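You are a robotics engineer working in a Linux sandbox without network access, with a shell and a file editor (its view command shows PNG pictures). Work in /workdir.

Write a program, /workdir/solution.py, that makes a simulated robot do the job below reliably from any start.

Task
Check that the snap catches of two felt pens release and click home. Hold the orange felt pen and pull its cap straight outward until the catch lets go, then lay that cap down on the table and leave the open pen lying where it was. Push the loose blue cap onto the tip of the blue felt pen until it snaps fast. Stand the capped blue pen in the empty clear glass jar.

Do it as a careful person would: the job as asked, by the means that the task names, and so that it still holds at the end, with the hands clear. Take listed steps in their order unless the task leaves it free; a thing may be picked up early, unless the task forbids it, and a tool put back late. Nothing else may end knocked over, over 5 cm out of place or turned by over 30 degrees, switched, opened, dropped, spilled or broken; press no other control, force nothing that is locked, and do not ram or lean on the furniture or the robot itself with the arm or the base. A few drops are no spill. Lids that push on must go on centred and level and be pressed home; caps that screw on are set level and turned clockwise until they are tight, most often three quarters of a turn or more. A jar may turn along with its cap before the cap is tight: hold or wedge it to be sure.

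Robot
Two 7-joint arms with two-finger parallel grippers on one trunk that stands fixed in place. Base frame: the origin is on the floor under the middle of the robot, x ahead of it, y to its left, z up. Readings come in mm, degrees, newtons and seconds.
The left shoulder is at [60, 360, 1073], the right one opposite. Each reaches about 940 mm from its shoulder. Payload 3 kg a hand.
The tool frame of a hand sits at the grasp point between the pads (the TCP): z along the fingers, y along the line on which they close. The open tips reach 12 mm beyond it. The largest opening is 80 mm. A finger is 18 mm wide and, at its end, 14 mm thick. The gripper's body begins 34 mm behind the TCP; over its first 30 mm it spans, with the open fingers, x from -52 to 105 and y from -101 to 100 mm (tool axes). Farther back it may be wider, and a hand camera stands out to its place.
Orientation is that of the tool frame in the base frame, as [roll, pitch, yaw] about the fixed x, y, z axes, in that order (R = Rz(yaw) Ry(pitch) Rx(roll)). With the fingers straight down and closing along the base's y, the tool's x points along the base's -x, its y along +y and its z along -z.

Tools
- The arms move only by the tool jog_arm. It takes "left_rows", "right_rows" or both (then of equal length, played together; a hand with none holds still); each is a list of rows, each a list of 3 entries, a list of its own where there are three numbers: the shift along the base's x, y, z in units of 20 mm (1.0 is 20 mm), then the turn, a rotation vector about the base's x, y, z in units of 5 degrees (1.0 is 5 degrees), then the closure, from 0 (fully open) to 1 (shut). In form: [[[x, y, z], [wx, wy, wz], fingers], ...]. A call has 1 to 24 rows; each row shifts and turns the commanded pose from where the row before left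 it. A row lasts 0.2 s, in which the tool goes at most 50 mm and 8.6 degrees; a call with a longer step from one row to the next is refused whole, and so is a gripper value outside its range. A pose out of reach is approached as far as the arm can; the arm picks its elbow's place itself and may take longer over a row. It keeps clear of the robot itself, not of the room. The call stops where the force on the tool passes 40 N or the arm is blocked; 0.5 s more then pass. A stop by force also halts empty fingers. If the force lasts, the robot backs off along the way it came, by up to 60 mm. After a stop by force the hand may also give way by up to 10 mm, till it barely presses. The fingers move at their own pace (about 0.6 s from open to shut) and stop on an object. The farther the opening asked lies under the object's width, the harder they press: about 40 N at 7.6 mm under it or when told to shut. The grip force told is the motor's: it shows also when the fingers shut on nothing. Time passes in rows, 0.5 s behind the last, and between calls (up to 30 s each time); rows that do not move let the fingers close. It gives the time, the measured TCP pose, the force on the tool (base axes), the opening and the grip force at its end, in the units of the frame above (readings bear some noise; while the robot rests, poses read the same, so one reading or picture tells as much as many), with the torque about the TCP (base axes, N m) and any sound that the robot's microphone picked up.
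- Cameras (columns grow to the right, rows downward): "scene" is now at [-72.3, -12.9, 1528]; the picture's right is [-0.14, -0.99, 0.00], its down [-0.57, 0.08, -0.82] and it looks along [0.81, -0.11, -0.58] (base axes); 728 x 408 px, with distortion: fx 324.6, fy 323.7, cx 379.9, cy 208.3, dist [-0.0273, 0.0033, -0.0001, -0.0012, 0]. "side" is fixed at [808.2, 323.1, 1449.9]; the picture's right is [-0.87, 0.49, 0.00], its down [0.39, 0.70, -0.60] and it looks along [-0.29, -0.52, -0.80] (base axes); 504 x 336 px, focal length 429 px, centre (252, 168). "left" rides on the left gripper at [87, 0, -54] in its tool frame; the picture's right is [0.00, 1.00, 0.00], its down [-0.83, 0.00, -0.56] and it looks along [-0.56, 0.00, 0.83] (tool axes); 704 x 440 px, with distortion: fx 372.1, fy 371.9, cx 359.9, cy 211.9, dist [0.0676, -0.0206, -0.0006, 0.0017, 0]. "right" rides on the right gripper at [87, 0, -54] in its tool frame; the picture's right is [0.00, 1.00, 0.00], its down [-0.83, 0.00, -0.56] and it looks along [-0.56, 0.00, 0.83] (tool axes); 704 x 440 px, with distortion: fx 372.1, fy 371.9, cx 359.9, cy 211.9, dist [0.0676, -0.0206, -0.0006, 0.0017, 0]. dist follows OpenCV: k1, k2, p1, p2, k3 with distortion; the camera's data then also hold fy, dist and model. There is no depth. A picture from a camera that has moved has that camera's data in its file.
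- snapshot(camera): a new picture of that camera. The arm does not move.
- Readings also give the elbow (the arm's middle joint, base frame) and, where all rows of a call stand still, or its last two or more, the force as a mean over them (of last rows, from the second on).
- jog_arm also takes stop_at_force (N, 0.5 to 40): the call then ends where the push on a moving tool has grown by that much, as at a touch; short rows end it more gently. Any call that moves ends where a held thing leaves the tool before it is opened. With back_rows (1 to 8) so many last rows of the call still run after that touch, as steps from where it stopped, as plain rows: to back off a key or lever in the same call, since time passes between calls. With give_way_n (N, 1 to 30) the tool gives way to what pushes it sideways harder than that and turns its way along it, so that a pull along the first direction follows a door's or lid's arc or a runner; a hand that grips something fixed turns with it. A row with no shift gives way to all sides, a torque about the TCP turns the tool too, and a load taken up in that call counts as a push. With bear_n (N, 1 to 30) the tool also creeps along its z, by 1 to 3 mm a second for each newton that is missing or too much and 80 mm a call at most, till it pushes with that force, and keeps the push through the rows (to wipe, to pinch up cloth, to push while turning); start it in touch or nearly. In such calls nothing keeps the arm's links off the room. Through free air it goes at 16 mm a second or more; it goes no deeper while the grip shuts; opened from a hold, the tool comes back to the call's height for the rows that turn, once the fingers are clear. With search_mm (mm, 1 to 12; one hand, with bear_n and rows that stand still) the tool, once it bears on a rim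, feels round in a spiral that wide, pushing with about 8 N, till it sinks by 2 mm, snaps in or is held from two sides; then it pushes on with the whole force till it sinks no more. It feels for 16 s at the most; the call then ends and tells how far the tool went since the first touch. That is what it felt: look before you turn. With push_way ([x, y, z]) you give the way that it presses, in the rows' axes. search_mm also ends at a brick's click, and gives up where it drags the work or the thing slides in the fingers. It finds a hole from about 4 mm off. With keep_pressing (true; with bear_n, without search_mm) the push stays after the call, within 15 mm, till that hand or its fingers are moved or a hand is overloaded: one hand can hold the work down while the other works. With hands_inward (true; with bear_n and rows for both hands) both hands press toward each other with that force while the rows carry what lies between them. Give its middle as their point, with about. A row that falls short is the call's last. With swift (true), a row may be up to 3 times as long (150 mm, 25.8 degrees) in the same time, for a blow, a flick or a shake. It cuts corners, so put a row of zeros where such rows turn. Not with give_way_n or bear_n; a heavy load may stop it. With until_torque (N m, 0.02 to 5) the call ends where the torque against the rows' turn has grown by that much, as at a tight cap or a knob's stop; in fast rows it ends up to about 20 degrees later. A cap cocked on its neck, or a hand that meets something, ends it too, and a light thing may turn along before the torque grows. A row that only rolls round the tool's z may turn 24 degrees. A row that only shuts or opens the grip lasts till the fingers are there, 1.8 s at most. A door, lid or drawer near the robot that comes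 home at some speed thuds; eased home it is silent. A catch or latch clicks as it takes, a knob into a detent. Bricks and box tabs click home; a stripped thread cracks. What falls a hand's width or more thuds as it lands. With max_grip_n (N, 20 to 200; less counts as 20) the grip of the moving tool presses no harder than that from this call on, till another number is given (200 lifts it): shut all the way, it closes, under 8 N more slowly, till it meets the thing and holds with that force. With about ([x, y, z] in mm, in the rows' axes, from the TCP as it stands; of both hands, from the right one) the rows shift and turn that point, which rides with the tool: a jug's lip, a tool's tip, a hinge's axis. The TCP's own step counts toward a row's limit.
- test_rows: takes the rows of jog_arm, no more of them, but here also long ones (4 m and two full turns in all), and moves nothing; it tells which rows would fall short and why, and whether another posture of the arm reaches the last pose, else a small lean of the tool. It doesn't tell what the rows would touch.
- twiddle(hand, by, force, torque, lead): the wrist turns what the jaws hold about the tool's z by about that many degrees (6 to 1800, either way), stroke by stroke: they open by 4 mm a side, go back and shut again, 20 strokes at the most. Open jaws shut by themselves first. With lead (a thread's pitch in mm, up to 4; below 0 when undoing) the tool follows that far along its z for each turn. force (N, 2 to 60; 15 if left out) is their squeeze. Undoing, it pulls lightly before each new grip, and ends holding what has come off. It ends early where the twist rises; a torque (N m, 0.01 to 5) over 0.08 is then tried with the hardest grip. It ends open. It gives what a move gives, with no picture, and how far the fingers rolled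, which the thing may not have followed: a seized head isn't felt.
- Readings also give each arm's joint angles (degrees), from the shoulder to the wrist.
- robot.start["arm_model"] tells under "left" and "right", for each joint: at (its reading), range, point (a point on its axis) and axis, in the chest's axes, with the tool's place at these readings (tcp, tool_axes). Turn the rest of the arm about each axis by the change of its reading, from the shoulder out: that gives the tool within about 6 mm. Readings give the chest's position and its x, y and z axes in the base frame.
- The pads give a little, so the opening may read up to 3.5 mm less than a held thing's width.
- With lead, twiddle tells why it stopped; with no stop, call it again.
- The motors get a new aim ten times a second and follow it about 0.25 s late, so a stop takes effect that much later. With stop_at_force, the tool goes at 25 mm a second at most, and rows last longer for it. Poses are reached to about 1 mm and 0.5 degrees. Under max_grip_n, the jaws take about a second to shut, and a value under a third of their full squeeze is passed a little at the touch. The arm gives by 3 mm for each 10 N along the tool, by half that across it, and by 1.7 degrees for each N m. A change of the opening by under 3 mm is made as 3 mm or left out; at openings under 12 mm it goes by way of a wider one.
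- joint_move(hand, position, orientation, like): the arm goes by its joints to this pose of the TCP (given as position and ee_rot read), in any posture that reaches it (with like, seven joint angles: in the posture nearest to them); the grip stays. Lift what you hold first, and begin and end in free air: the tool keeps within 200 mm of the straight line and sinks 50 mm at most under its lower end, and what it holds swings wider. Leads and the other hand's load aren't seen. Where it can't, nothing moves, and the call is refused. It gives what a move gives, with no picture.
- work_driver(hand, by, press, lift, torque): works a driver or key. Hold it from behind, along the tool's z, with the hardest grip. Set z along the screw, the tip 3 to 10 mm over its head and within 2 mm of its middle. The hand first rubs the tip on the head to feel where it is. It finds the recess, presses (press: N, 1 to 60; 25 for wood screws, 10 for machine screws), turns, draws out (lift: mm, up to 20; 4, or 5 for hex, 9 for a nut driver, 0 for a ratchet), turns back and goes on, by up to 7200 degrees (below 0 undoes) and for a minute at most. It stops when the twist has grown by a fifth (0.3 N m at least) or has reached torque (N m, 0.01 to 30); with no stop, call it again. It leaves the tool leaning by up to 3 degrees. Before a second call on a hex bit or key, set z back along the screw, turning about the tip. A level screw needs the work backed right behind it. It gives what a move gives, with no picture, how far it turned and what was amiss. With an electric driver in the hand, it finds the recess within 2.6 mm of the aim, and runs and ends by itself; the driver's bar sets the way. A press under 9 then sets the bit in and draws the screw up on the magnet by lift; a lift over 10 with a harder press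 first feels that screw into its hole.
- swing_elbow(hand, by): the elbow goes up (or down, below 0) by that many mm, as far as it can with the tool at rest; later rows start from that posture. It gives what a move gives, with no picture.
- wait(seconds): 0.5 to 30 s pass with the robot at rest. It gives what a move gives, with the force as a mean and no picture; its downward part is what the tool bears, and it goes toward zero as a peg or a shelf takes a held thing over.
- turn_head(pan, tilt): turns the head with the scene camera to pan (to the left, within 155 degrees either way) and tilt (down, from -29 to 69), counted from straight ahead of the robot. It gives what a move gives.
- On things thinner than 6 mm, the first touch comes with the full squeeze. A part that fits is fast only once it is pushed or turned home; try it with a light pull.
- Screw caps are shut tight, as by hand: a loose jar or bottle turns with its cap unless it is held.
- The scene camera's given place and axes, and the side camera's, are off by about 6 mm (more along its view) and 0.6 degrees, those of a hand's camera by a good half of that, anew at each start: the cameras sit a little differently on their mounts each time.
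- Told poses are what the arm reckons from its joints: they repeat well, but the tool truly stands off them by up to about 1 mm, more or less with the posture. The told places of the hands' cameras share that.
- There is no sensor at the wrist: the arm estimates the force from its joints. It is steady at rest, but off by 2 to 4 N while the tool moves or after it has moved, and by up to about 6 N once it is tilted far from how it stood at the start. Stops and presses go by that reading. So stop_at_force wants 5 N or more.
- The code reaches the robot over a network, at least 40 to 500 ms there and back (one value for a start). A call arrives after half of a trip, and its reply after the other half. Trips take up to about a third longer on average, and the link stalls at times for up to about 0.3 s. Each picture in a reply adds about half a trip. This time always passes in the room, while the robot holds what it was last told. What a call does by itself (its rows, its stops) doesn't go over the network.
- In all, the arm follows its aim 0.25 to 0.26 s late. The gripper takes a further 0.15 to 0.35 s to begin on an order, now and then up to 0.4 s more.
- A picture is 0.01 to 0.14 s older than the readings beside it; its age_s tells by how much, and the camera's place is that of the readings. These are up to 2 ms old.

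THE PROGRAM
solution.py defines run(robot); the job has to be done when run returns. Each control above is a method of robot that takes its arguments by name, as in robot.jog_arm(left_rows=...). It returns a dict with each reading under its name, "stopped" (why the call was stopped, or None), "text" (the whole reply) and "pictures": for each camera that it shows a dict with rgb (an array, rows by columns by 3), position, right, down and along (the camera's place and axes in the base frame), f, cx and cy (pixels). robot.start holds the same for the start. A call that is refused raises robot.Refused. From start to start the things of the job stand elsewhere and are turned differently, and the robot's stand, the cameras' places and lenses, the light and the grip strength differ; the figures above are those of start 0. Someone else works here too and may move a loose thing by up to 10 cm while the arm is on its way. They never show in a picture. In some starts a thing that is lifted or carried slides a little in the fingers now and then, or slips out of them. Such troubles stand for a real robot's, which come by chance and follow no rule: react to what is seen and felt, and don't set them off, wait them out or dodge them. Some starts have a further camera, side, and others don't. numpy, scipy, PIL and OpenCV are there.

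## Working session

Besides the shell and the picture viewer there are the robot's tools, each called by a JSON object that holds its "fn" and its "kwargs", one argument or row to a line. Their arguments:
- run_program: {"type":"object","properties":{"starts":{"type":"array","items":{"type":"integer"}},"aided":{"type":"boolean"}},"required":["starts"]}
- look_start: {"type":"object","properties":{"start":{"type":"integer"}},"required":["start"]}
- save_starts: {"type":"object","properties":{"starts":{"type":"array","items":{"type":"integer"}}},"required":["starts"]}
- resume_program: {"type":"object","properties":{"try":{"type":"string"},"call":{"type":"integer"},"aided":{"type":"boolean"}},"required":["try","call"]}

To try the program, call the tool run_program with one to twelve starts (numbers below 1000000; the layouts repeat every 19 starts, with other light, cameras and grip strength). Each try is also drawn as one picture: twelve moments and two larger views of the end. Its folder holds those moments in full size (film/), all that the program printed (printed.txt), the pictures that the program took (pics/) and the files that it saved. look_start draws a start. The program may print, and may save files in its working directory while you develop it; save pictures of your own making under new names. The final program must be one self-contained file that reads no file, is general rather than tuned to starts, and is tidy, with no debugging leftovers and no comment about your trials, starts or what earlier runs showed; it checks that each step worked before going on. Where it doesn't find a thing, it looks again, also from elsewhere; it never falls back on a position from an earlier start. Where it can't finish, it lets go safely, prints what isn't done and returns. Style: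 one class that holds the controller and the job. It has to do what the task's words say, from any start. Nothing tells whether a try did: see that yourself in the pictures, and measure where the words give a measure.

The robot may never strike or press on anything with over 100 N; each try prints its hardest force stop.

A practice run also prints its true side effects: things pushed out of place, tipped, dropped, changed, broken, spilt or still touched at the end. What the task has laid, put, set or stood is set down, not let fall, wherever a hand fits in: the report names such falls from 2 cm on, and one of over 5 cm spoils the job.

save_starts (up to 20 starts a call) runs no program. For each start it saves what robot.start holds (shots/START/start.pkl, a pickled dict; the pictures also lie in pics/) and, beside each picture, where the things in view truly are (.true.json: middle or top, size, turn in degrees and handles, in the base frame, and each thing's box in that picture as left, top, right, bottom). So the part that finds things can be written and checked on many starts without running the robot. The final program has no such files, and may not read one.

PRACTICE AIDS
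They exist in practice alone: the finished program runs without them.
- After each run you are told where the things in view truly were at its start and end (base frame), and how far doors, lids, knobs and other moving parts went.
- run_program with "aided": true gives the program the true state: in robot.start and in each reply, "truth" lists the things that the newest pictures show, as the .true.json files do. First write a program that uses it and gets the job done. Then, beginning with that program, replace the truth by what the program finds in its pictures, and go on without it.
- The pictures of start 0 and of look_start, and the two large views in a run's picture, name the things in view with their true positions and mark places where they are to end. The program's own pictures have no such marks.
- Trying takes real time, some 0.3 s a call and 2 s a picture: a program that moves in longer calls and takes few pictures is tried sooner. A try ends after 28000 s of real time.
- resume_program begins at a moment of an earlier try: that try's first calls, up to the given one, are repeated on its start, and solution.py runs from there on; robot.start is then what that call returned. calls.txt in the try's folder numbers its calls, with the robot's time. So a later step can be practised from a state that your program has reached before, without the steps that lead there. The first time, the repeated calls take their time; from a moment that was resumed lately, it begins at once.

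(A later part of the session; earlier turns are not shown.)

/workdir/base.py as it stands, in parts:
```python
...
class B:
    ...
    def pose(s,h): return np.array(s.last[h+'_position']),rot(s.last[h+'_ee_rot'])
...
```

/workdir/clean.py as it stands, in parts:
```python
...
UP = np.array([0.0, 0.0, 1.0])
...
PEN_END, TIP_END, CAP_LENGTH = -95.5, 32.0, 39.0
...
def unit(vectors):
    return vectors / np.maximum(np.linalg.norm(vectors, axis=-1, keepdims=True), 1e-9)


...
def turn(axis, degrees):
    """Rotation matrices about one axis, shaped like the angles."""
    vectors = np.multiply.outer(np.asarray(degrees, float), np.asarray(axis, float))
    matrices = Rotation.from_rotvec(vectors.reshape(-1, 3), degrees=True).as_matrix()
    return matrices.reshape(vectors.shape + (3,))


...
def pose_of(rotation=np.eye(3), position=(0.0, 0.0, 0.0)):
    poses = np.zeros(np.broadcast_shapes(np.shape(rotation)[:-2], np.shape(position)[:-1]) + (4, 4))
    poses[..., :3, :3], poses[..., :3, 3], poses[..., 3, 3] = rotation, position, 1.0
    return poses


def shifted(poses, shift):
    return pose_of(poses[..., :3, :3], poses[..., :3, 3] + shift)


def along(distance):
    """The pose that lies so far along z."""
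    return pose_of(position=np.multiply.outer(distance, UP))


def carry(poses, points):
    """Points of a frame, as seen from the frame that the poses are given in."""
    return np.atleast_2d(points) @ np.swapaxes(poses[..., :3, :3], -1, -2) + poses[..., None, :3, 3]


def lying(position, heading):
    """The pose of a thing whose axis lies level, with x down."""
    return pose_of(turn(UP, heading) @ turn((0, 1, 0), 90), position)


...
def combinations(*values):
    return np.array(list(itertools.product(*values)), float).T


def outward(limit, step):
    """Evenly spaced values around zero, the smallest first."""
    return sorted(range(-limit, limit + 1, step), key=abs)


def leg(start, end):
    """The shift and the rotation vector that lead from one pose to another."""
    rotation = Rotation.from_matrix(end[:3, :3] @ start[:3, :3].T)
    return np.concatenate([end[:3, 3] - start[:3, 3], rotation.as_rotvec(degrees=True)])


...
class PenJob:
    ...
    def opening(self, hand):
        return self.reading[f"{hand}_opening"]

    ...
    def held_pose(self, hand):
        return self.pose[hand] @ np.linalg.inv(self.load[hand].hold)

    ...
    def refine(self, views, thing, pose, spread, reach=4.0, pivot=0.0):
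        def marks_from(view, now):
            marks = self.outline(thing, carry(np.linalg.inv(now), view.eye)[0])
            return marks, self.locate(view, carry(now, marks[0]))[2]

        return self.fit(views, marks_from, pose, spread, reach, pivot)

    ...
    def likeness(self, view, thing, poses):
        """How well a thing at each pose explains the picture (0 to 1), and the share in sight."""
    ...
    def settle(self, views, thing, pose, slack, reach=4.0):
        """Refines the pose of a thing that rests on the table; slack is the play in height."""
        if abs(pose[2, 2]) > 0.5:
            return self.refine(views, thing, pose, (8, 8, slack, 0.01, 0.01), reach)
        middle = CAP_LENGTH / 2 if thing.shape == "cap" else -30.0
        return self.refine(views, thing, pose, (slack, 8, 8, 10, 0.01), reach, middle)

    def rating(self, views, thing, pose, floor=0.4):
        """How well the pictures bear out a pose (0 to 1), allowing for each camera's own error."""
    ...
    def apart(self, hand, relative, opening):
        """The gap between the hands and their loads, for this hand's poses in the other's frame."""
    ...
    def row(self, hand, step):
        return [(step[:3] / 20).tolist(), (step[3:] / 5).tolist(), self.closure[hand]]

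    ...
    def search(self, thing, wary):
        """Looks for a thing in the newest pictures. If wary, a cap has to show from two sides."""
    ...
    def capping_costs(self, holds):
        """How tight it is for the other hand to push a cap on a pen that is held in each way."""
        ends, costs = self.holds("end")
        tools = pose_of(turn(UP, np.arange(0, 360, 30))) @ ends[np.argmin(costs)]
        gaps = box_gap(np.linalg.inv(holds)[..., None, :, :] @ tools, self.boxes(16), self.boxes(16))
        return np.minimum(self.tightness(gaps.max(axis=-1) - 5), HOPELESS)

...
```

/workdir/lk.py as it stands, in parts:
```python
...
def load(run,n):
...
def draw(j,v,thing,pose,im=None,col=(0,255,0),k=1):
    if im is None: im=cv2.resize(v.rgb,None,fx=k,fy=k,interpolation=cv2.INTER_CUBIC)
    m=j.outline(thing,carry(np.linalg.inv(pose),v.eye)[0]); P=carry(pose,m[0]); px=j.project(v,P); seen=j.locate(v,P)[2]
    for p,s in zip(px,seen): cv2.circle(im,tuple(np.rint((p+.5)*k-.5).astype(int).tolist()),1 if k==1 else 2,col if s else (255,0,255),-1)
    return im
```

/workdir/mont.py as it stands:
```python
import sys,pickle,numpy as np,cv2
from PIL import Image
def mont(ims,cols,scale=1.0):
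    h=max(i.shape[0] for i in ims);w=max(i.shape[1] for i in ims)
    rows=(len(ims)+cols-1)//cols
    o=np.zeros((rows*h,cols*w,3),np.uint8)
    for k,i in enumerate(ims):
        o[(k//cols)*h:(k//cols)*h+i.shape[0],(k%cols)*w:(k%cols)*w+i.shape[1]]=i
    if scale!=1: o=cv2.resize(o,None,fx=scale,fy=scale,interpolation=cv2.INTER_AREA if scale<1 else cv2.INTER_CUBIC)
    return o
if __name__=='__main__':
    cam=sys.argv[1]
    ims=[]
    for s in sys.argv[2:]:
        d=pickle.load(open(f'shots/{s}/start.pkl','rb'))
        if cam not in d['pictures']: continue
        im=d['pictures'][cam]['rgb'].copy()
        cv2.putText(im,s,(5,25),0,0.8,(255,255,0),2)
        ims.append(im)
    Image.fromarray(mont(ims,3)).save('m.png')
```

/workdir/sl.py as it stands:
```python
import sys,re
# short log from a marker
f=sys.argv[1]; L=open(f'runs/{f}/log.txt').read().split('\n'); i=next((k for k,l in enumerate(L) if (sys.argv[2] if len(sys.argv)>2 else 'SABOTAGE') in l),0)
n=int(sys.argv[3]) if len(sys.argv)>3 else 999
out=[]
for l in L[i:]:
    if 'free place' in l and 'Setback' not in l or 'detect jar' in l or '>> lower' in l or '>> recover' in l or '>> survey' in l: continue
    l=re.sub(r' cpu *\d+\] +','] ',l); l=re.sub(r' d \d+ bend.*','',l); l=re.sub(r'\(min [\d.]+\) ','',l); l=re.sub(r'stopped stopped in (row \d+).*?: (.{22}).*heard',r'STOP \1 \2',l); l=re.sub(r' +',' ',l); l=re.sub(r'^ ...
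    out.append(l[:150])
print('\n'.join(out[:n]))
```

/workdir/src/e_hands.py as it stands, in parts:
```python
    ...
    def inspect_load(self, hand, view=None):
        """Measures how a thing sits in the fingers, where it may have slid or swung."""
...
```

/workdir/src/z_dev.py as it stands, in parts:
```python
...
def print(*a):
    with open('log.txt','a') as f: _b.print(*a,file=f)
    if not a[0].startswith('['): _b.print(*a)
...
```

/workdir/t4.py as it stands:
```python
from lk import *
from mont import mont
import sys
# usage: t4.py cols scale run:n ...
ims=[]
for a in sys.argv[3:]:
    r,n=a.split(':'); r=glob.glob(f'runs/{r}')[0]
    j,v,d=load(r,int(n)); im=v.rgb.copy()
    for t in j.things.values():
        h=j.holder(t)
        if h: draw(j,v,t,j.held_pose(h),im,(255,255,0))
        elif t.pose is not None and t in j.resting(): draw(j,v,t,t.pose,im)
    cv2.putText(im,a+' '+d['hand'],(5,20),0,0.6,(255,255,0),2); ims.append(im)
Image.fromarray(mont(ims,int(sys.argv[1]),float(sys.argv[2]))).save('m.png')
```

```bash
cd /workdir && python3 sl.py 028_start119 '#222' 110 | grep -v 'travel.*free place' | cut -c1-150
```

```text
[#0] >> find_table
[#4] detect orange pen 1.0 at [718.5 143.5 722.4] ax [-1. -0.06 -0. ]
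[#10] detect orange pen 0.98 at [720.5 153. 722.3] ax [-1. -0.05 -0. ]
[#10] detect blue pen 0.99 at [ 720.6 -151. 724.1] ax [-1. -0.01 -0. ]
[#10] detect blue cap 1.0 at [704.3 -79.6 735.5] ax [-0. -0. 1.]
[#10] >> pull_cap_off
[#10] >> pick left orange pen
[#13] travel left to the orange pen cost 1.6 [730. 146. 838.] z [ 0. -0.01 -1. ] x [-1. -0.05 0. ]
[#14] there True orange pen at [716.2 146.2 725.7] ax [-1. -0.05 0. ] table 715.4
[#16] travel left to the orange pen cost 1.6 [731. 148. 776.] z [-0. 0.01 -1. ] x [-1. -0.05 0. ]
[#17] there True orange pen at [716.7 146. 726.4] ax [-1. -0.05 0. ] table 718.0
[#21] seized left 12.6 29.0 off [-0.4 0.1 -0.3 0.4 0.1 0. ]
[#23] inspect left orange pen sup 0.93 change [ 0.2 0.1 0. -0. -1.1 0.2] at [716.8 146.2 772. ] ax [-1. -0.05 -0.02]
[#23] >> meet left
[#27] travel left to meet the other cost 3.8 [759. 25. 868.] z [ 0.16 -0.77 -0.61] x [-0.99 -0.09 -0.13]
[#30] travel right to the other's orange pen cost 2.4 [695. -37. 892.] z [-0. 0.81 -0.59] x [-0.98 -0.11 -0.14]
[#31] inspect left orange pen sup 0.77 change [ 0.3 0.1 -0.4 0. 0.2 -0.1] at [743.7 18.9 861.4] ax [-0.98 -0.1 -0.14]
[#32] sight right [ 2.8 0.3 0.1 0.1 -0.8 -0.4] at [746.5 18.9 862. ] ax [-0.98 -0.1 -0.15]
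[#34] sight right [ 2.7 0.2 0.5 0. -0.2 -0.1] at [746.6 18.9 862.1] ax [-0.98 -0.1 -0.15]
[#38] seized right 15.0 29.4 off [-0.2 0.6 0.8 -0.4 -0.2 0. ]
[#39] stopped None heard pop
[#39] shift 40.0 [1.2, -1.1, 0.5] [7.5, -1.2, -2.9]
[#40] >> put_down right
[#44] travel right to set the orange cap down cost 3.1 [697. -13. 778.] z [-0. -0. -1.] x [-0.5 -0.87 0. ]
[#45] inspect right orange cap sup 0.94 change [ 0.7 -0.1 -0. -0. 0.4 0. ] at [696.4 -14.8 771.8] ax [-0.5 -0.87 0.01]
[#48] STOP row 9 the force on the tool None
[#48] let go right [697.9 -12.6 734.6] [1.9, 0.0, 2.7] [707.1 3.3 728. ]
[#52] there True orange cap at [697.2 -14.1 727.4] ax [-0.49 -0.87 -0. ] table 718.7
[#52] >> put_down left
[#56] travel left to set the orange pen down cost 1.4 [732. 147. 776.] z [-0.01 -0. -1. ] x [-1. -0.05 0.01]
[#57] inspect left orange pen sup 0.78 change [-1.4 -0.2 2.6 0. -1. -0. ] at [717.7 146. 768.1] ax [-1. -0.05 -0.02]
[#60] STOP row 10 the force on the tool None
[#60] let go left [731.4 146.9 733.7] [0.6, -0.5, 0.6] [685. 144.4 726. ]
[#64] there True orange pen at [715.4 145.4 725.6] ax [-1. -0.05 -0. ] table 718.7
[#70] detect blue pen 1.0 at [ 719.1 -151.1 726.3] ax [-1. -0. -0.]
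[#70] detect blue cap 1.0 at [702.8 -80.6 737.8] ax [-0. 0. 1.]
[#70] detect orange pen 1.0 at [715.7 147.4 726.2] ax [-1. -0.06 -0. ]
[#70] detect orange cap 1.0 at [698.7 -14.3 725.9] ax [ 0.51 0.86 -0. ]
[#70] >> push_cap_on
[#70] >> pick left blue cap
[#74] travel left to the blue cap cost 3.6 [683. -52. 844.] z [ 0.17 -0.29 -0.94] x [-0.47 0.82 -0.34]
[#75] there True blue cap at [700. -81.5 738.4] ax [-0. 0. 1.] table 718.6
[#77] travel left to the blue cap cost 3.2 [692. -67. 790.] z [ 0.17 -0.29 -0.94] x [-0.47 0.82 -0.34]
[#78] there True blue cap at [700.3 -81.7 738.7] ax [0. 0. 1.] table 718.6
[#82] seized left 15.9 29.3 off [ 0.1 0.2 0.7 -0.4 0. 0. ]
[#84] inspect left blue cap sup 0.95 change [ 0.5 0.1 -0.4 0. -0.5 -0. ] at [699.7 -80.7 783.9] ax [-0. 0.01 1. ]
[#84] >> pick right blue pen
[#88] travel right to the blue pen cost 1.8 [ 741. -152. 834.] z [ 0. -0. -1.] x [-1. -0. 0.]
[#89] there True blue pen at [ 717.5 -150.8 726.2] ax [-1. -0.01 -0. ] table 718.6
[#91] travel right to the blue pen cost 1.8 [ 740. -150. 778.] z [-0. 0. -1.] x [-1. -0. 0.]
[#92] there True blue pen at [ 717.5 -151.2 727.2] ax [-1. -0.01 -0. ] table 719.2
[#96] seized right 12.3 29.0 off [-0. 0.4 0. 0.1 0.1 -0.2]
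[#98] inspect right blue pen sup 0.78 change [-1.4 0. 2.6 -0. -1.7 0.1] at [ 718.5 -151.2 770.6] ax [-1. -0. -0.03]
[#98] >> meet right
[#102] travel right to meet the other cost 3.0 [721. -54. 806.] z [-0.04 0.82 -0.57] x [-0.41 0.5 0.76]
[#104] STOP row 20 the held thing left th thud
Setback: the blue cap slipped out of the left hand.
[#104] let go left [662. 33. 906.6] [1.5, -1.0, -0.7] 
[#111] detect blue cap 1.0 at [729.8 -0.8 740.2] ax [-0. -0. 1.]
[#114] detect blue cap 1.0 at [729.8 -0.8 740.2] ax [-0. -0. 1.]
[#114] detect orange pen 1.0 at [714. 145. 726.] ax [-1. -0.05 0. ]
[#114] detect orange cap 1.0 at [694.5 -15.8 728.8] ax [ 0.49 0.87 -0. ]
[#114] >> push_cap_on
[#114] >> pick left blue cap
[#116] travel left to the blue cap cost 3.0 [696. 10. 844.] z [ 0.33 -0.1 -0.94] x [-0.9 0.25 -0.35]
[#117] there True blue cap at [731.5 -0.4 739.1] ax [-0. -0. 1.] table 720.2
[#119] travel left to the blue cap cost 2.8 [716. 4. 792.] z [ 0.33 -0.09 -0.94] x [-0.91 0.24 -0.34]
[#120] there True blue cap at [733.4 -0.9 738.1] ax [-0. 0. 1.] table 720.2
[#124] seized left 16.0 29.5 off [-0.9 0.4 -0.9 -0.1 0. -0. ]
[#126] inspect left blue cap sup 1.00 change [-0.8 -0.1 -2.5 0.1 0.7 -0. ] at [732.3 -1.2 784.7] ax [0.01 0. 1. ]
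[#126] >> meet right
[#128] STOP row 9 the held thing left th None
Setback: the blue cap slipped out of the left hand.
[#128] let go left [722.7 195.1 791. ] [0.8, 0.6, 0.3] 
[#133] detect blue cap 1.0 at [721.2 81.5 728.6] ax [-0.03 1. 0. ]
[#136] detect blue cap 1.0 at [721.2 81.5 728.6] ax [-0.03 1. 0. ]
[#136] detect orange pen 0.99 at [707.5 268.4 726. ] ax [-1. -0.05 0. ]
[#136] detect orange cap 1.0 at [694.6 -16.1 727.9] ax [ 0.53 0.85 -0. ]
[#136] >> nudge blue cap at [721.9 81.4 728.1] ax [ 0.03 -1. -0. ]
[#139] travel left to push the blue cap cost 8.9 [734. 38. 799.] z [ 0.4 0.11 -0.91] x [-0.88 -0.24 -0.42]
[#140] there True blue cap at [723. 82.5 727.7] ax [ 0.03 -1. 0. ] table 720.2
[#145] nudged True
[#148] detect blue cap 1.0 at [701. 141.2 729.5] ax [-0.27 0.96 0. ]
[#151] detect blue cap 1.0 at [701. 141.2 729.5] ax [-0.27 0.96 0. ]
[#151] detect orange pen 1.0 at [707.7 268.8 726. ] ax [-1. -0.05 0. ]
[#151] detect orange cap 1.0 at [694.9 -15.6 729. ] ax [ 0.5 0.87 -0. ]
[#151] >> push_cap_on
[#151] >> pick left blue cap
[#153] travel left to the blue cap cost 10.0 [708. 121. 834.] z [-0.05 0.16 -0.99] x [-0.26 0.95 0.17]
[#154] there True blue cap at [702.1 141.5 727.7] ax [ 0.27 -0.96 -0. ] table 720.2
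[#156] travel left to the blue cap cost 9.5 [705. 128. 780.] z [-0.04 0.17 -0.98] x [-0.27 0.95 0.18]
[#157] there True blue cap at [702.3 141. 727.3] ax [ 0.27 -0.96 -0. ] table 720.2
[#161] seized left 15.2 28.6 off [-0.9 -0.4 0.2 -0.1 0.3 -0.4]
[#163] inspect left blue cap sup 0.89 change [-0.1 -0.1 -0. 0. -0.1 -0.1] at [701.2 140.6 772. ] ax [ 0.27 -0.96 0. ]
[#164] inspect left blue cap sup 0.89 change [-0. -0. 0. 0. -0. -0.1] at [701.4 140.6 772.1] ax [ 0.27 -0.96 0. ]
[#164] mouth False
[#164] >> regrip blue cap
[#164] >> put_down left
[#166] travel left to set the blue cap down cost 2.3 [683. 62. 780.] z [-0.15 -0.09 -0.98] x [-0.86 -0.48 0.18]
[#167] inspect left blue cap sup 0.83 change [-0.2 0. 0.8 -0. -0.3 0. ] at [679.3 59.7 770.8] ax [-0.87 -0.5 -0. ]
[#170] STOP row 10 the force on the tool None
[#170] let go left [683. 62.9 736.2] [2.2, -0.4, 0.0] [695.6 70.2 727.2]
[#174] there True blue cap at [681.9 53.3 727.3] ax [-0.86 -0.5 0. ] table 720.2
[#174] >> pick left blue cap
[#177] travel left to the blue cap cost 8.4 [642. 31. 830.] z [ 0.3 0.16 -0.94] x [0.82 0.47 0.34]
[#178] there True blue cap at [680.8 53.1 727.4] ax [-0.87 -0.5 0. ] table 720.2
[#180] travel left to the blue cap cost 7.4 [658. 41. 778.] z [ 0.3 0.17 -0.94] x [0.81 0.48 0.35]
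[#181] there True blue cap at [680.4 52.9 727.2] ax [-0.87 -0.5 -0. ] table 720.2
[#185] seized left 15.2 28.9 off [ 0.6 0.6 -0.9 0.1 0.3 -0.1]
[#187] inspect left blue cap sup 1.00 change [-0.4 -0.1 -0.8 0. -0.3 -0. ] at [680.1 52.7 772.5] ax [-0.87 -0.5 0.01]
```

```bash
cd /workdir && awk '/not everything/{f=1} f' runs/028_start119/log.txt | grep -v 'travel.*free place' | grep 'orange pen\|>>\|Setb\|done' | sed -E 's/cpu +[0-9]+//; s/ d [0-9]+ bend.*//; s/ +/ /g' | cut -c1-150; ls runs/028_start119/look* | tail -3; python3 t4.py 2 0.7 028_start119:7 028_start119:$(ls runs/028_start119/look* | tail -1 | grep -o '[0-9]*.pkl' | tr -d '.pkl' | sed 's/^0*//') 028_start119:10 028_start119:$(ls runs/028_start119/look* | tail -2 | head -1 | grep -o '[0-9]*.pkl' | tr -d '.pkl'| sed 's/^0*//')
```

```text
Setback: not everything is where it belongs.
[ 373.4 #310 ] >> recover
[ 376.6 #312 ] >> survey
[ 378.7 #318 ] detect orange pen 1.0 at [707.8 268.7 725.5] ax [-1. -0.05 0. ]
[ 378.7 #318 ] >> pick left orange pen
[ 382.4 #320 ] travel left to the orange pen cost 2.8 (min 2.8) [724. 270. 832.] z [-0. -0.01 -1. ] x [-1. -0.06 0. ]
[ 382.4 #321 ] there True orange pen at [708.3 268.3 725.2] ax [-1. -0.05 0. ] table 719.8
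[ 383.8 #323 ] travel left to the orange pen cost 2.3 (min 2.3) [723. 270. 777.] z [-0. 0.01 -1. ] x [-1. -0.05 0. ]
[ 383.8 #324 ] there True orange pen at [708.7 268.5 725.8] ax [-1. -0.05 -0. ] table 718.2
[ 390.9 #330 ] inspect left orange pen sup 0.77 change [-1. 0.2 0.9 0. -0.6 0.1] at [709.4 267.4 770.2] ax [-1. -0.06 -0.01]
[ 390.9 #330 ] >> put_down left
[ 392.9 #332 ] travel left to set the orange pen down cost 0.7 (min 0.7) [732. 148. 779.] z [-0.01 0. -1. ] x [-1. -0.06 0.01]
[ 392.9 #333 ] inspect left orange pen sup 0.85 change [ 3. -0.1 0.7 0. -1.9 -0.2] at [714. 146.3 772.3] ax [-1. -0.06 -0.04]
[ 394.0 #334 ] >> lower left
[ 400.7 #340 ] there True orange pen at [718.9 145.9 725.6] ax [-1. -0.05 -0. ] table 718.8
[ 400.7 #340 ] >> survey
[ 403.9 #346 ] detect orange pen 1.0 at [719.8 148.6 726.1] ax [-1. -0.06 -0. ]
[ 403.9 #346 ] >> check_result
[ 403.9 #346 ] >> survey
[ 407.5 #352 ] detect orange pen 1.0 at [719.4 148.2 726.2] ax [-1. -0.06 -0. ]
The job is done.
runs/028_start119/look346.pkl
runs/028_start119/look349.pkl
runs/028_start119/look352.pkl
```

View /workdir/m.png

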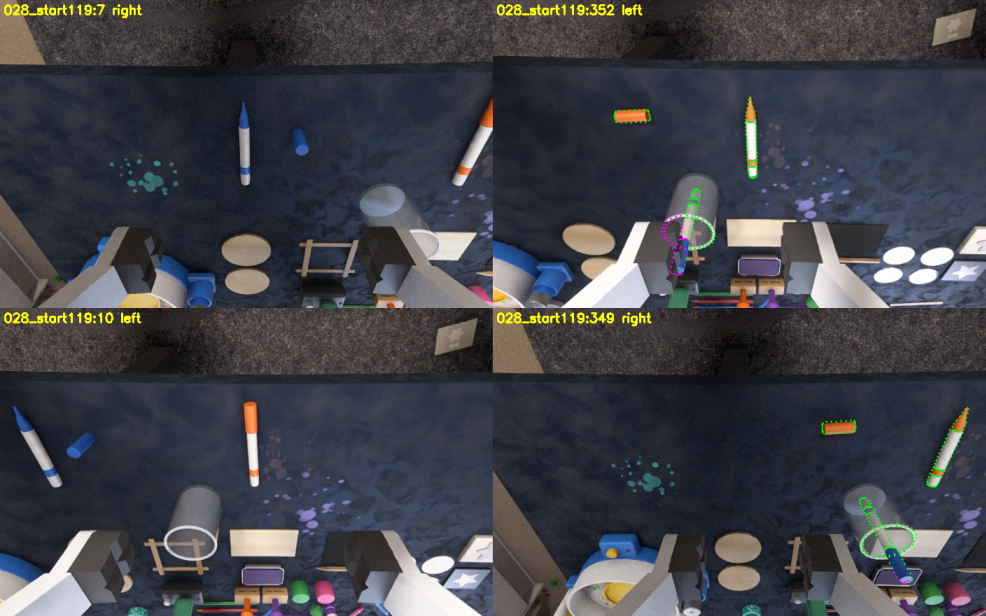

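```bash
cd /workdir && awk '/>> push_cap_on/{f=1} f' runs/028_start116/log.txt | grep -v 'test \[' | grep -v 'detect orange' | sed -E 's/ cpu +([0-9]+)/ c\1/; s/ d [0-9]+ bend.* q \[/ q [/; s/\(min [0-9.]+\)//; s/stopped stopped in/STOP/; s/; the commanded.*heard/ /; s/ +/ /g; s/ x \[[^]]*\]//; s/-0\. /0 /g' | cut -c1-140 | grep -v 'travel left to the\|travel right to the\|there True\|>> lower\|>> survey\|>> recover' | head -120
```

```text
[ 163.7 #84 c45] >> push_cap_on
[ 163.7 #84 c45] >> pick left blue cap
[ 171.3 #86 c46] travel right to a free place cost 5.4 [ 436. -335. 899.] z [0 0. -1.] q [108 50 -97 154 65 58 -41]
[ 187.8 #97 c46] seized left 15.6 33.0 off [0 0.3 0.3 0.1 0.4 -0.2]
[ 189.5 #99 c46] inspect left blue cap sup 0.86 change [ 9. -0.1 6.9 0. 0.6 0 ] at [299.4 -73.3 775.1] ax [ 0.01 -0.01 1. ]
[ 193.8 #101 c46] STOP row 4 (left hand): the force on the tool changed by as much as was asked None
[ 195.7 #101 c46] let go left [304.5 -80.6 765.5] [-0.1, 0.5, -0.9] [299.6 -80.5 726. ]
Setback: the blue cap slid in the left hand.
[ 199.2 #104 c46] let go left [283.1 -80.1 821.7] [1.2, -0.1, -1.2] 
[ 201.3 #105 c46] let go right [ 436.4 -334.3 899. ] [-0.7, -0.7, -1.6] 
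Setback: the left hand found no way to a free place.
[ 203.1 #166 c47] let go left [278. -79.6 834.4] [0.1, -0.5, -1.5] 
[ 231.9 #167 c47] let go right [ 436.2 -334.4 943.7] [-0.2, -0.4, -0.4] 
[ 233.7 #168 c47] >> disentangle left
[ 267.4 #190 c47] travel right to a free place cost 4.3 [ 272. -120. 989.] z [ 0.01 0. -1. ] q [ 162 77 -116 160 62 86 0]
[ 272.8 #194 c47] travel left to a free place cost 4.3 [275. 120. 979.] z [0 0. -1.] q [ 27 -36 24 165 18 50 35]
[ 272.8 #195 c48] detect jar 0.99 at [467.6 65.4 766.4] ax [0 0 1.]
[ 272.8 #195 c49] detect blue pen 1.0 at [ 318. -147.7 727.2] ax [-1. 0 -0.]
[ 272.8 #195 c49] detect blue cap 1.0 at [308.2 -77.4 738.2] ax [0 0 1.]
[ 272.8 #195 c50] >> push_cap_on
[ 272.8 #195 c51] >> pick left blue cap
[ 280.7 #197 c51] travel right to a free place cost 5.4 [ 436. -334. 898.] z [0 0. -1.] q [108 55 -96 154 68 62 -43]
[ 297.8 #208 c52] seized left 16.0 32.6 off [ 0.2 0.5 -0.2 0.2 0 0 ]
[ 299.6 #210 c52] inspect left blue cap sup 1.00 change [ 1.2 0 8.8 0. -0.3 0 ] at [305.5 -80.5 775.4] ax [0. 0. 1.]
[ 299.6 #210 c52] >> pick right blue pen
[ 304.6 #212 c52] travel left to a free place cost 5.0 [316. 143. 849.] z [ 0. 0. -1.] q [ 61 -6 -23 168 -8 18 46]
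[ 317.5 #222 c53] seized right 12.2 32.8 off [-0.5 -0.5 -0.6 0.4 0. 0.4]
[ 319.3 #224 c53] inspect right blue pen sup 0.87 change [-1.1 -0.1 1.6 0. -1. -0.1] at [ 318.3 -148.9 771. ] ax [-1. -0.01 -0.02]
[ 319.3 #224 c53] >> meet right
[ 323.2 #226 c54] travel left to a free place cost 3.3 [376. 188. 790.] z [ 0. 0 -1.] q [ 54 12 -18 161 27 8 8]
[ 323.2 #228 c54] STOP row 7 (right hand): the held thing left the tool None
Setback: the blue pen slipped out of the right hand.
[ 325.9 #228 c54] let go right [ 364.4 -118.4 813.8] [-2.8, 0.1, -2.8] 
[ 329.2 #230 c54] >> unload left
[ 329.2 #230 c54] >> put_down left
[ 332.9 #232 c54] travel right to a free place cost 5.3 [ 436. -308. 899.] z [-0.01 0. -1. ] q [ 80 -37 -80 155 -54 47 46]
[ 334.8 #235 c54] STOP row 4 (left hand): the held thing left the tool None
Setback: the blue cap slipped out of the left hand.
[ 336.8 #235 c54] let go left [375.9 188. 849.3] [0.6, -0.8, -1.4] 
[ 340.1 #237 c54] let go right [ 436.5 -307.9 900. ] [-0.8, -0.6, 1.6] 
[ 343.9 #240 c54] travel left to a free place cost 6.0 [311. 133. 977.] z [ 0.01 0 -1. ] q [ 60 -32 -20 163 -14 48 53]
[ 347.3 #243 c54] travel right to a free place cost 5.6 [ 270. -139. 973.] z [0 0 -1.] q [ 66 -39 -22 168 -18 50 60]
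[ 347.3 #244 c55] detect jar 0.99 at [463. 65.1 766.3] ax [0 0. 1.]
[ 347.3 #244 c56] detect blue pen 1.0 at [351.1 -84.6 727.8] ax [-0.94 0.35 0 ]
[ 347.3 #244 c56] detect blue cap 1.0 at [412. 189.7 729. ] ax [ 1. 0.08 0 ]
[ 351.8 #246 c56] travel left to a free place cost 1.8 [ 302. 188. 1025.] z [ 0. -0.01 -1. ] q [ 55 -48 -21 165 -17 62 50]
[ 354.6 #249 c57] travel right to a free place cost 2.5 [ 309. -205. 1009.] z [-0.01 0 -1. ] q [ 58 -48 -28 166 -23 61 50]
[ 354.6 #250 c57] detect blue cap 1.0 at [412. 189.7 729. ] ax [ 1. 0.08 0 ]
[ 357.8 #252 c57] travel left to a free place cost 6.2 [ 285. 272. 1011.] z [-0.34 0 -0.94] q [ 50 -48 -33 162 -14 80 36]
[ 360.7 #255 c57] travel right to a free place cost 5.9 [ 221. -271. 1080.] z [-0.33 0. -0.94] q [ 54 -66 -26 162 -10 96 46]
[ 360.7 #256 c58] detect blue cap 1.0 at [413.4 189.3 726.9] ax [ 1. 0.05 0 ]
[ 363.9 #258 c58] travel right to a free place cost 1.8 [ 276. -336. 1058.] z [-0.17 0 -0.98] q [ 47 -70 -34 163 -26 92 37]
[ 368.6 #262 c58] travel left to a free place cost 1.3 [ 276. 324. 1071.] z [-0.18 0 -0.98] q [ 42 -65 -28 162 -20 90 34]
[ 368.6 #263 c58] detect blue cap 1.0 at [412.8 190.5 728.9] ax [ 1. 0.05 0 ]
[ 368.6 #263 c60] >> push_cap_on
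[ 368.6 #263 c60] >> pick right blue pen
[ 385.9 #273 c61] seized right 12.2 33.5 off [-0.5 1. 0.8 0.2 0.2 -0.3]
[ 387.7 #275 c61] inspect right blue pen sup 0.80 change [-0.9 -0.7 2.8 0 -0.8 -0.5] at [350.8 -86.2 770.9] ax [-0.94 0.34 -0.01]
[ 387.7 #275 c62] >> pick left blue cap
[ 397.1 #281 c62] there False blue cap at [413.9 189.9 728.2] ax [ 1. 0.06 0 ] table 720.5
Setback: the blue cap is not where it was.
[ 397.1 #281 c62] let go left [394.2 189.1 779.3] [0.5, -0.3, 0.7] 
[ 402.7 #284 c62] travel right to a free place cost 5.1 [ 437. -290. 791.] z [ 0. 0 -1.] q [ 2 13 7 158 -9 9 18]
[ 405.3 #286 c62] travel left to a free place cost 4.3 [278. 124. 986.] z [ 0.01 0. -1. ] q [ -9 -60 58 161 51 71 8]
[ 407.4 #288 c63] detect jar 1.0 at [462.4 65.4 766.3] ax [0 0. 1.]
[ 407.4 #288 c63] detect blue cap 1.0 at [411.1 189.7 729.7] ax [ 1. 0.08 0 ]
[ 411.0 #290 c63] travel left to a free place cost 1.6 [ 260. -64. 1008.] z [ 0. 0. -1.] q [ 31 -10 34 138 7 51 59]
[ 411.0 #291 c63] detect blue cap 1.0 at [411.1 189.7 729.7] ax [ 1. 0.08 0 ]
[ 411.0 #291 c64] >> push_cap_on
[ 411.0 #291 c65] >> pick left blue cap
[ 428.0 #301 c65] seized left 14.8 32.9 off [ 0.5 -0.1 -0.1 -0.1 -0.2 -0.1]
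[ 429.8 #303 c66] inspect left blue cap sup 0.88 change [-2.9 -0.1 2. 0 11.5 0 ] at [418. 190.4 769.1] ax [ 0.98 0.05 -0.2 ]
[ 429.8 #304 c66] inspect left blue cap sup 0.92 change [ 0.2 0 -0.2 0 0.2 0 ] at [417.6 190.3 769.1] ax [ 0.98 0.05 -0.2 ]
[ 429.8 #304 c66] mouth True
[ 429.8 #304 c66] >> meet right
Setback: the right hand found no way to meet the other.
[ 429.8 #304 c66] >> disentangle right
[ 454.3 #317 c66] >> unload left
[ 454.3 #317 c66] >> put_down left
[ 458.4 #319 c67] travel right to a free place cost 5.1 [ 437. -302. 791.] z [ 0. 0. -1.] q [ 8 12 1 158 0 9 9]
[ 466.9 #322 c67] travel left to set the blue cap down cost 10.5 [301. -11. 784.] z [-0.26 -0.46 -0.85] q [-42 82 65 143 -90 39 -28]
[ 466.9 #323 c67] inspect left blue cap sup 0.89 change [ 3.3 0.1 -2.3 0. -10.7 0. ] at [298.9 -14.6 776.5] ax [-0.49 -0.85 0.18]
[ 471.3 #326 c67] STOP row 9 (left hand): the force on the tool changed by as much as was asked None
[ 474.1 #326 c67] let go left [297.3 -17.8 738. ] [-1.2, -0.2, -0.5] [305.5 -3.7 729. ]
[ 477.4 #330 c67] >> unload right
[ 477.4 #330 c67] >> put_down right
[ 485.1 #332 c68] travel left to a free place cost 5.1 [436. 262. 900.] z [0 0.01 -1. ] q [-88 48 96 152 -63 56 59]
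[ 491.2 #335 c68] travel right to set the blue pen down cost 1.2 [355. -29. 783.] z [-0.01 -0.01 -1. ] q [ 38 20 8 146 -10 15 26]
[ 491.2 #336 c68] inspect right blue pen sup 0.86 change [-0.6 0.3 5.2 0 -4.2 0.2] at [337. -39.1 771.5] ax [-0.87 -0.49 -0.08]
[ 495.6 #339 c68] STOP row 8 (right hand): the force on the tool changed by as much as was asked None
[ 498.2 #339 c68] let go right [355.1 -28.3 737.1] [-1.4, -0.1, -0.9] [308.7 -55.1 727. ]
[ 505.9 #345 c69] travel right to a free place cost 5.4 [ 268. -144. 984.] z [ 0. 0. -1.] q [ 34 -41 14 169 12 52 37]
[ 509.3 #348 c69] travel left to a free place cost 4.5 [274. 121. 978.] z [ 0.01 0.01 -1. ] q [-97 41 142 164 -31 54 71]
[ 509.3 #349 c69] detect jar 0.97 at [463. 65.1 765.2] ax [0 0 1.]
[ 509.3 #349 c70] detect blue pen 0.99 at [335.6 -38.4 728.5] ax [-0.87 -0.5 0 ]
[ 509.3 #349 c70] detect blue cap 0.98 at [287.6 -17.8 727.1] ax [ 0.52 0.85 0 ]
[ 509.3 #349 c72] >> push_cap_on
[ 509.3 #349 c73] >> pick left blue cap
[ 517.2 #351 c73] travel right to a free place cost 5.4 [ 437. -351. 901.] z [0 0. -1.] q [ 10 -10 -10 160 -3 30 3]
[ 532.9 #361 c73] seized left 14.8 33.1 off [-0.4 -0.2 0.6 0.1 -0.2 -0.3]
[ 534.6 #363 c74] inspect left blue cap sup 0.83 change [-2. 0 1.8 0. 1.2 -0.1] at [286.6 -14.5 773.1] ax [-0.47 -0.88 -0.02]
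[ 534.6 #364 c74] inspect left blue cap sup 0.83 change [0 0. 0. 0. 0.1 0 ] at [286.5 -14.5 773.1] ax [-0.47 -0.88 -0.02]
[ 534.6 #364 c74] mouth True
[ 534.6 #364 c74] >> pick right blue pen
Setback: the blue cap slipped out of the left hand.
[ 541.2 #366 c74] >> give_up
[ 541.2 #366 c74] let go left [376.8 260.7 790.6] [-0.3, -1.1, -0.3] 
[ 544.7 #368 c74] let go right [ 436.8 -351.2 900.6] [1.1, -0.5, 0.1] 
Not done: snapping the blue cap on; standing the blue pen in the jar.
```

```bash
cd /workdir && cat > q4.py <<'E'
from lk import *
from collections import defaultdict
j,v,d=load('runs/028_start116',304)
j.dead_ends=defaultdict(list); j.random=np.random.default_rng(0)
pen,cap=j.things['blue pen'],j.things['blue cap']
print('pen hold',pen.hold[:3,3].round(1),pen.hold[:3,2].round(2),pen.hold[:3,0].round(2))
print('cap hold',cap.hold[:3,3].round(1),cap.hold[:3,2].round(2),cap.hold[:3,0].round(2))
tools = pose_of(turn(UP, np.arange(0, 360, 10))) @ cap.hold
paths = along([TIP_END + 14, TIP_END, 15.0, -3.0]) @ tools[:, None]
parting = shifted(tools[:, None], np.outer((30, 60), pen.hold[:3, 2]))
every=np.concatenate([paths,parting],axis=1)
g=j.apart('left',np.linalg.inv(pen.hold)@every,j.opening('left'))
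print(g.min(axis=1).round()); print(g[np.argmax(g.min(axis=1))].round(1))
E
python3 q4.py; python3 t4.py 2 0.7 028_start116:278 028_start116:281 028_start116:303 028_start116:99; grep -h 'Setback' runs/0{18,19,20,21,22,23,28}*/log.txt | sed -E 's/(left|right)/H/; s/(orange|blue) (pen|cap)/X/' | sort | uniq -c | sort -rn
```

```text
pen hold [ -8.9  -0.3 -53.2] [ 1.   -0.    0.01] [-0.01 -0.01  1.  ]
cap hold [-12.2   0.1  10.1] [ 0.85 -0.    0.52] [ 0.52  0.   -0.85]
[-124. -105.  -83.  -82.  -74.  -72.  -55.  -51.  -40.  -33.  -33.  -27.  -17.  -16.  -14.  -13.  -11.   -8.   -7.   -8.  -11.  -13.  -14.  -16.  -17.  -28.  -34.  -34.  -42.  -50.  -54.  -72.  -75.
  -82.  -83. -104.]
[-7.  -7.  -6.6  0.8 24.7 52.8]
     28 Setback: the X slipped out of the H hand.
     15 Setback: sabotage.
     14 Setback: the H hand found no way to the X.
     12 Setback: the X lies the other way round.
      7 Setback: the X is not where it was.
      6 Setback: the X did not snap on.
      6 Setback: the H hand's camera can't make out the X.
      4 Setback: the X was not found.
      3 Setback: the jar is not where it was.
      3 Setback: the H hand found no way to a free place.
      3 Setback: not everything is where it belongs.
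      2 Setback: the X slid in the H hand.
      2 Setback: the H hand met something short of the X.
      2 Setback: the H hand found no way to set the X down.
      1 Setback: the H hand found no way to meet the other.
```

View /workdir/m.png

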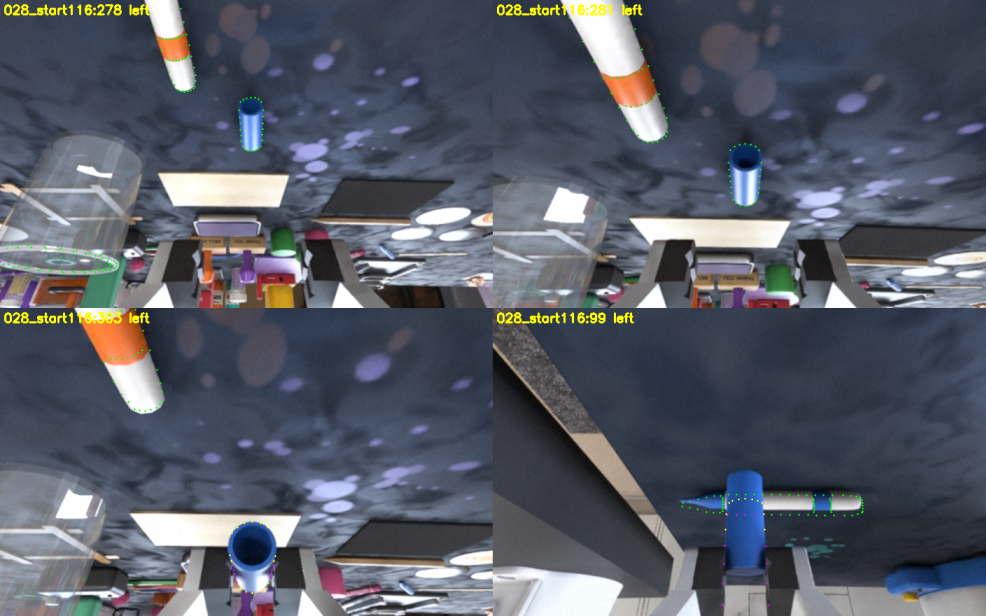

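```bash
cd /workdir && cat > q5.py <<'E'
from lk import *
from mont import mont
ims=[]
def crop(im,k): return im[int(150*k):int(440*k),int(250*k):int(470*k)]
for n,m in ((99,None),(210,None),(303,304),(323,None)):
    j,v,d=load('runs/028_start116',n); h=d['hand']; t=j.load[h]
    a=draw(j,v,t,j.held_pose(h),k=2,col=(255,255,0)); h0=t.hold.copy()
    sup=j.inspect_load(h,v); a=draw(j,v,t,j.held_pose(h),im=a,k=2,col=(255,0,0))
    p0=j.pose[h]@np.linalg.inv(h0)
    print(n,sup,j.refine([v],t,p0,(4,.6,4,.6,4),1.5,h0[2,3])[1],leg(np.linalg.inv(h0),np.linalg.inv(t.hold)).round(1))
    ims.append(crop(a,2))
Image.fromarray(mont(ims,4,0.85)).save('m.png')
E
python3 q5.py; sed -n '/def inspect_load/,/return support/p' src/e_hands.py | head -3
```

```text
99 0.8636363636363636 0.4444444444444444 [ 9.  -0.1  6.9  0.   0.6 -0. ]
210 1.0 0.4444444444444444 [ 1.2 -0.   8.8  0.  -0.3 -0. ]
303 0.875 0.7222222222222222 [-2.9 -0.1  2.  -0.  11.5 -0. ]
323 0.8888888888888888 0.72 [  3.3   0.1  -2.3   0.  -10.7   0. ]
    def inspect_load(self, hand, view=None):
        """Measures how a thing sits in the fingers, where it may have slid or swung."""
        thing = self.load[hand]
```

View /workdir/m.png

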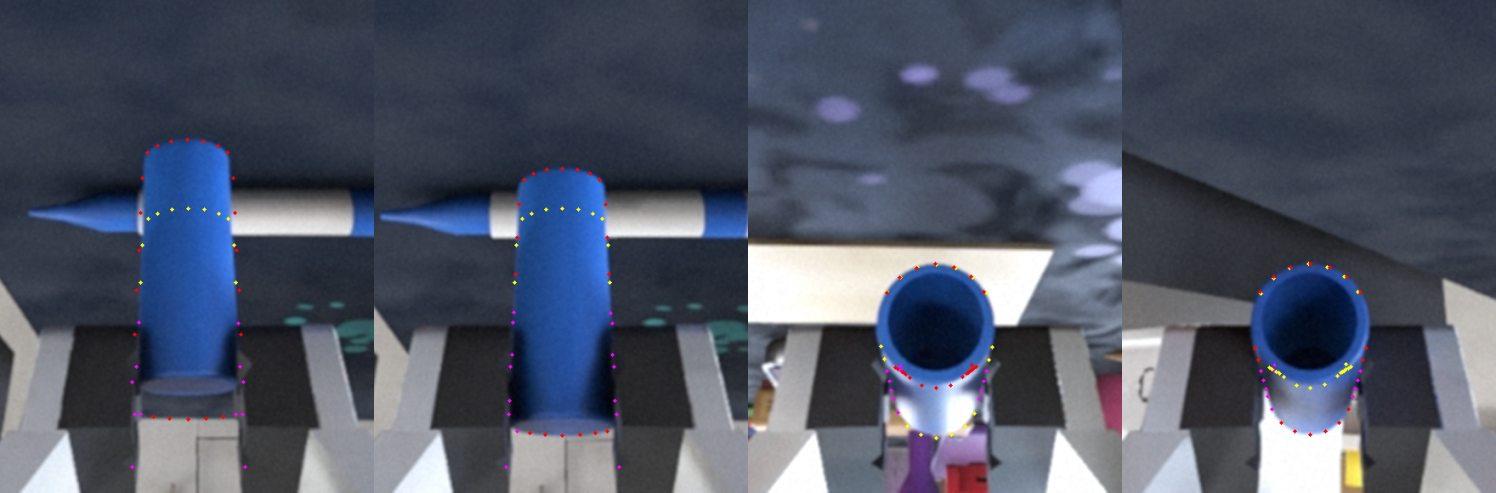

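```bash
cd /workdir && cat > q6.py <<'E'
from lk import *
import re
out=[]
for r in sorted(glob.glob('runs/019*')+glob.glob('runs/02[0-38]*')):
    for l in open(r+'/log.txt'):
        m=re.search(r'#(\d+).*there (\w+) (\w+ cap)',l)
        if not m: continue
        try: j,v,d=load(r,int(m[1]))
        except Exception: continue
        t=j.things[m[3]]; rs=[]
        nearby = shifted(t.pose, combinations(outward(18, 3), outward(18, 3), [0]).T)
        for pose in nearby[[0, np.argmax(np.prod(j.likeness(v, t, nearby), axis=0))]]:
            pose,_=j.settle([v],t,pose,1.5,reach=9); pose,s=j.settle([v],t,pose,.75)
            rs.append((round(float(j.rating([v],t,pose,0.16)),2),round(float(s),2),round(float(np.linalg.norm(pose[:3,3]-t.pose[:3,3])),1)))
        out.append((max(rs)[0],r[5:],m[1],m[2],m[3],rs))
out.sort(); print(len(out)); print(*[o for o in out if o[0]<0.72],sep='\n')
E
time python3 q6.py
```

```text
309
(0.0, '023_start10', '101', 'False', 'blue cap', [(0.0, 0.19, 11.2), (0.0, 0.23, 11.5)])
(0.0, '023_start3', '112', 'False', 'blue cap', [(0.0, 0.0, 0.0), (0.0, 0.0, 13.4)])
(0.42, '021_start10', '164', 'False', 'blue cap', [(0.42, 0.77, 3.2), (0.42, 0.77, 3.2)])
(0.53, '028_start116', '281', 'False', 'blue cap', [(0.53, 0.88, 0.5), (0.53, 0.88, 0.4)])
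(0.58, '028_start114', '80', 'True', 'blue cap', [(0.58, 0.96, 1.1), (0.58, 0.96, 1.1)])
(0.67, '028_start116', '297', 'True', 'blue cap', [(0.67, 0.88, 0.7), (0.67, 0.88, 1.0)])
(0.69, '020_start8', '101', 'True', 'blue cap', [(0.69, 0.69, 6.4), (0.69, 0.69, 6.4)])
(0.69, '020_start8', '134', 'True', 'blue cap', [(0.69, 0.65, 1.4), (0.69, 0.65, 1.4)])
real	0m39.131s
user	0m38.410s
sys	0m0.284s
```

```bash
cd /workdir && cat > q7.py <<'E'
from lk import *
j,v,d=load('runs/028_start116',304)
pen,cap=j.things['blue pen'],j.things['blue cap']
def hold(place,lean,flip):
    s,c=abs(np.sin(np.radians(lean))),np.cos(np.radians(lean))
    return along(place)@pose_of(turn((0,1,0),lean+90)@turn(UP,flip))@along(-(12-(5.2-8.5*s)/c))
print('rows pen(place,lean,flip); cols cap lean -20..20 at place 23')
for pp,pl,pf in [(-33,0,180),(-47,0,180),(-54,0,180),(-68,0,180),(-47,10,180),(-47,-10,180),(-47,-20,180),(-47,-30,180),(-47,0,0),(-47,20,180)]:
    pen.hold=hold(pp,pl,pf); row=[]
    for cl in range(-20,21,10):
        cap.hold=hold(23,cl,0)
        tools = pose_of(turn(UP, np.arange(0, 360, 10))) @ cap.hold
        paths = along([TIP_END + 14, TIP_END, 15.0, -3.0]) @ tools[:, None]
        parting = shifted(tools[:, None], np.outer((30, 60), pen.hold[:3, 2]))
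        g=j.apart('left',np.linalg.inv(pen.hold)@np.concatenate([paths,parting],axis=1),15.5).min(axis=1)
        row.append((int(g.max()),int((g>4).sum())))
    print(pp,pl,pf,row,'cc',j.capping_costs(pen.hold).round(1))
# wrong hypotheses
import re
res=[]
for r in sorted(glob.glob('runs/02[0-38]*')):
    for l in open(r+'/log.txt'):
        m=re.search(r'#(\d+).*there True (\w+ cap)',l)
        if not m or int(m[1])%2: continue
        try: j,v,d=load(r,int(m[1]))
        except Exception: continue
        t=j.things[m[2]]; c=carry(t.pose,19.5*UP)[0]; way=unit((c-v.eye)*(1,1,0)); hd=np.degrees(np.arctan2(way[1],way[0]))
        if abs(t.pose[2,2])>.5: H=[lying(np.r_[c[:2],j.table+7.9]+way*k,hd)@along(-19.5) for k in (5,12)]
        else: H=[pose_of(position=np.r_[c[:2],j.table]-way*k) for k in (5,12)]
        for p in H:
            pose,_=j.settle([v],t,p,1.5,reach=9); pose,s=j.settle([v],t,pose,.75)
            res.append((j.rating([v],t,pose,0.16),s))
res=np.array(res); print(len(res),'old',(res[:,0]>.55).sum(),'new',(res[:,0]*res[:,1]>.35).sum(),'flat .35',(res[:,0]>.35).sum())
E
python3 q7.py
```

```text
rows pen(place,lean,flip); cols cap lean -20..20 at place 23
-33 0 180 [(10, 7), (29, 11), (32, 13), (33, 19), (33, 19)] cc 30.0
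-47 0 180 [(10, 5), (29, 13), (33, 19), (38, 19), (38, 19)] cc 1.0
-54 0 180 [(10, 5), (29, 15), (33, 19), (38, 19), (38, 19)] cc 0.0
-68 0 180 [(10, 5), (29, 17), (33, 19), (38, 21), (38, 21)] cc 0.0
-47 10 180 [(10, 7), (29, 11), (29, 13), (29, 17), (29, 17)] cc 30.0
-47 -10 180 [(10, 5), (29, 17), (33, 19), (38, 19), (38, 19)] cc 0.0
-47 -20 180 [(10, 7), (29, 17), (33, 19), (38, 19), (38, 21)] cc 0.0
-47 -30 180 [(10, 7), (29, 17), (33, 19), (38, 19), (38, 21)] cc 0.0
-47 0 0 [(10, 5), (29, 13), (33, 19), (38, 19), (38, 19)] cc 0.0
-47 20 180 [(10, 7), (10, 5), (10, 5), (10, 5), (10, 5)] cc 30.0
274 old 59 new 37 flat .35 182
```

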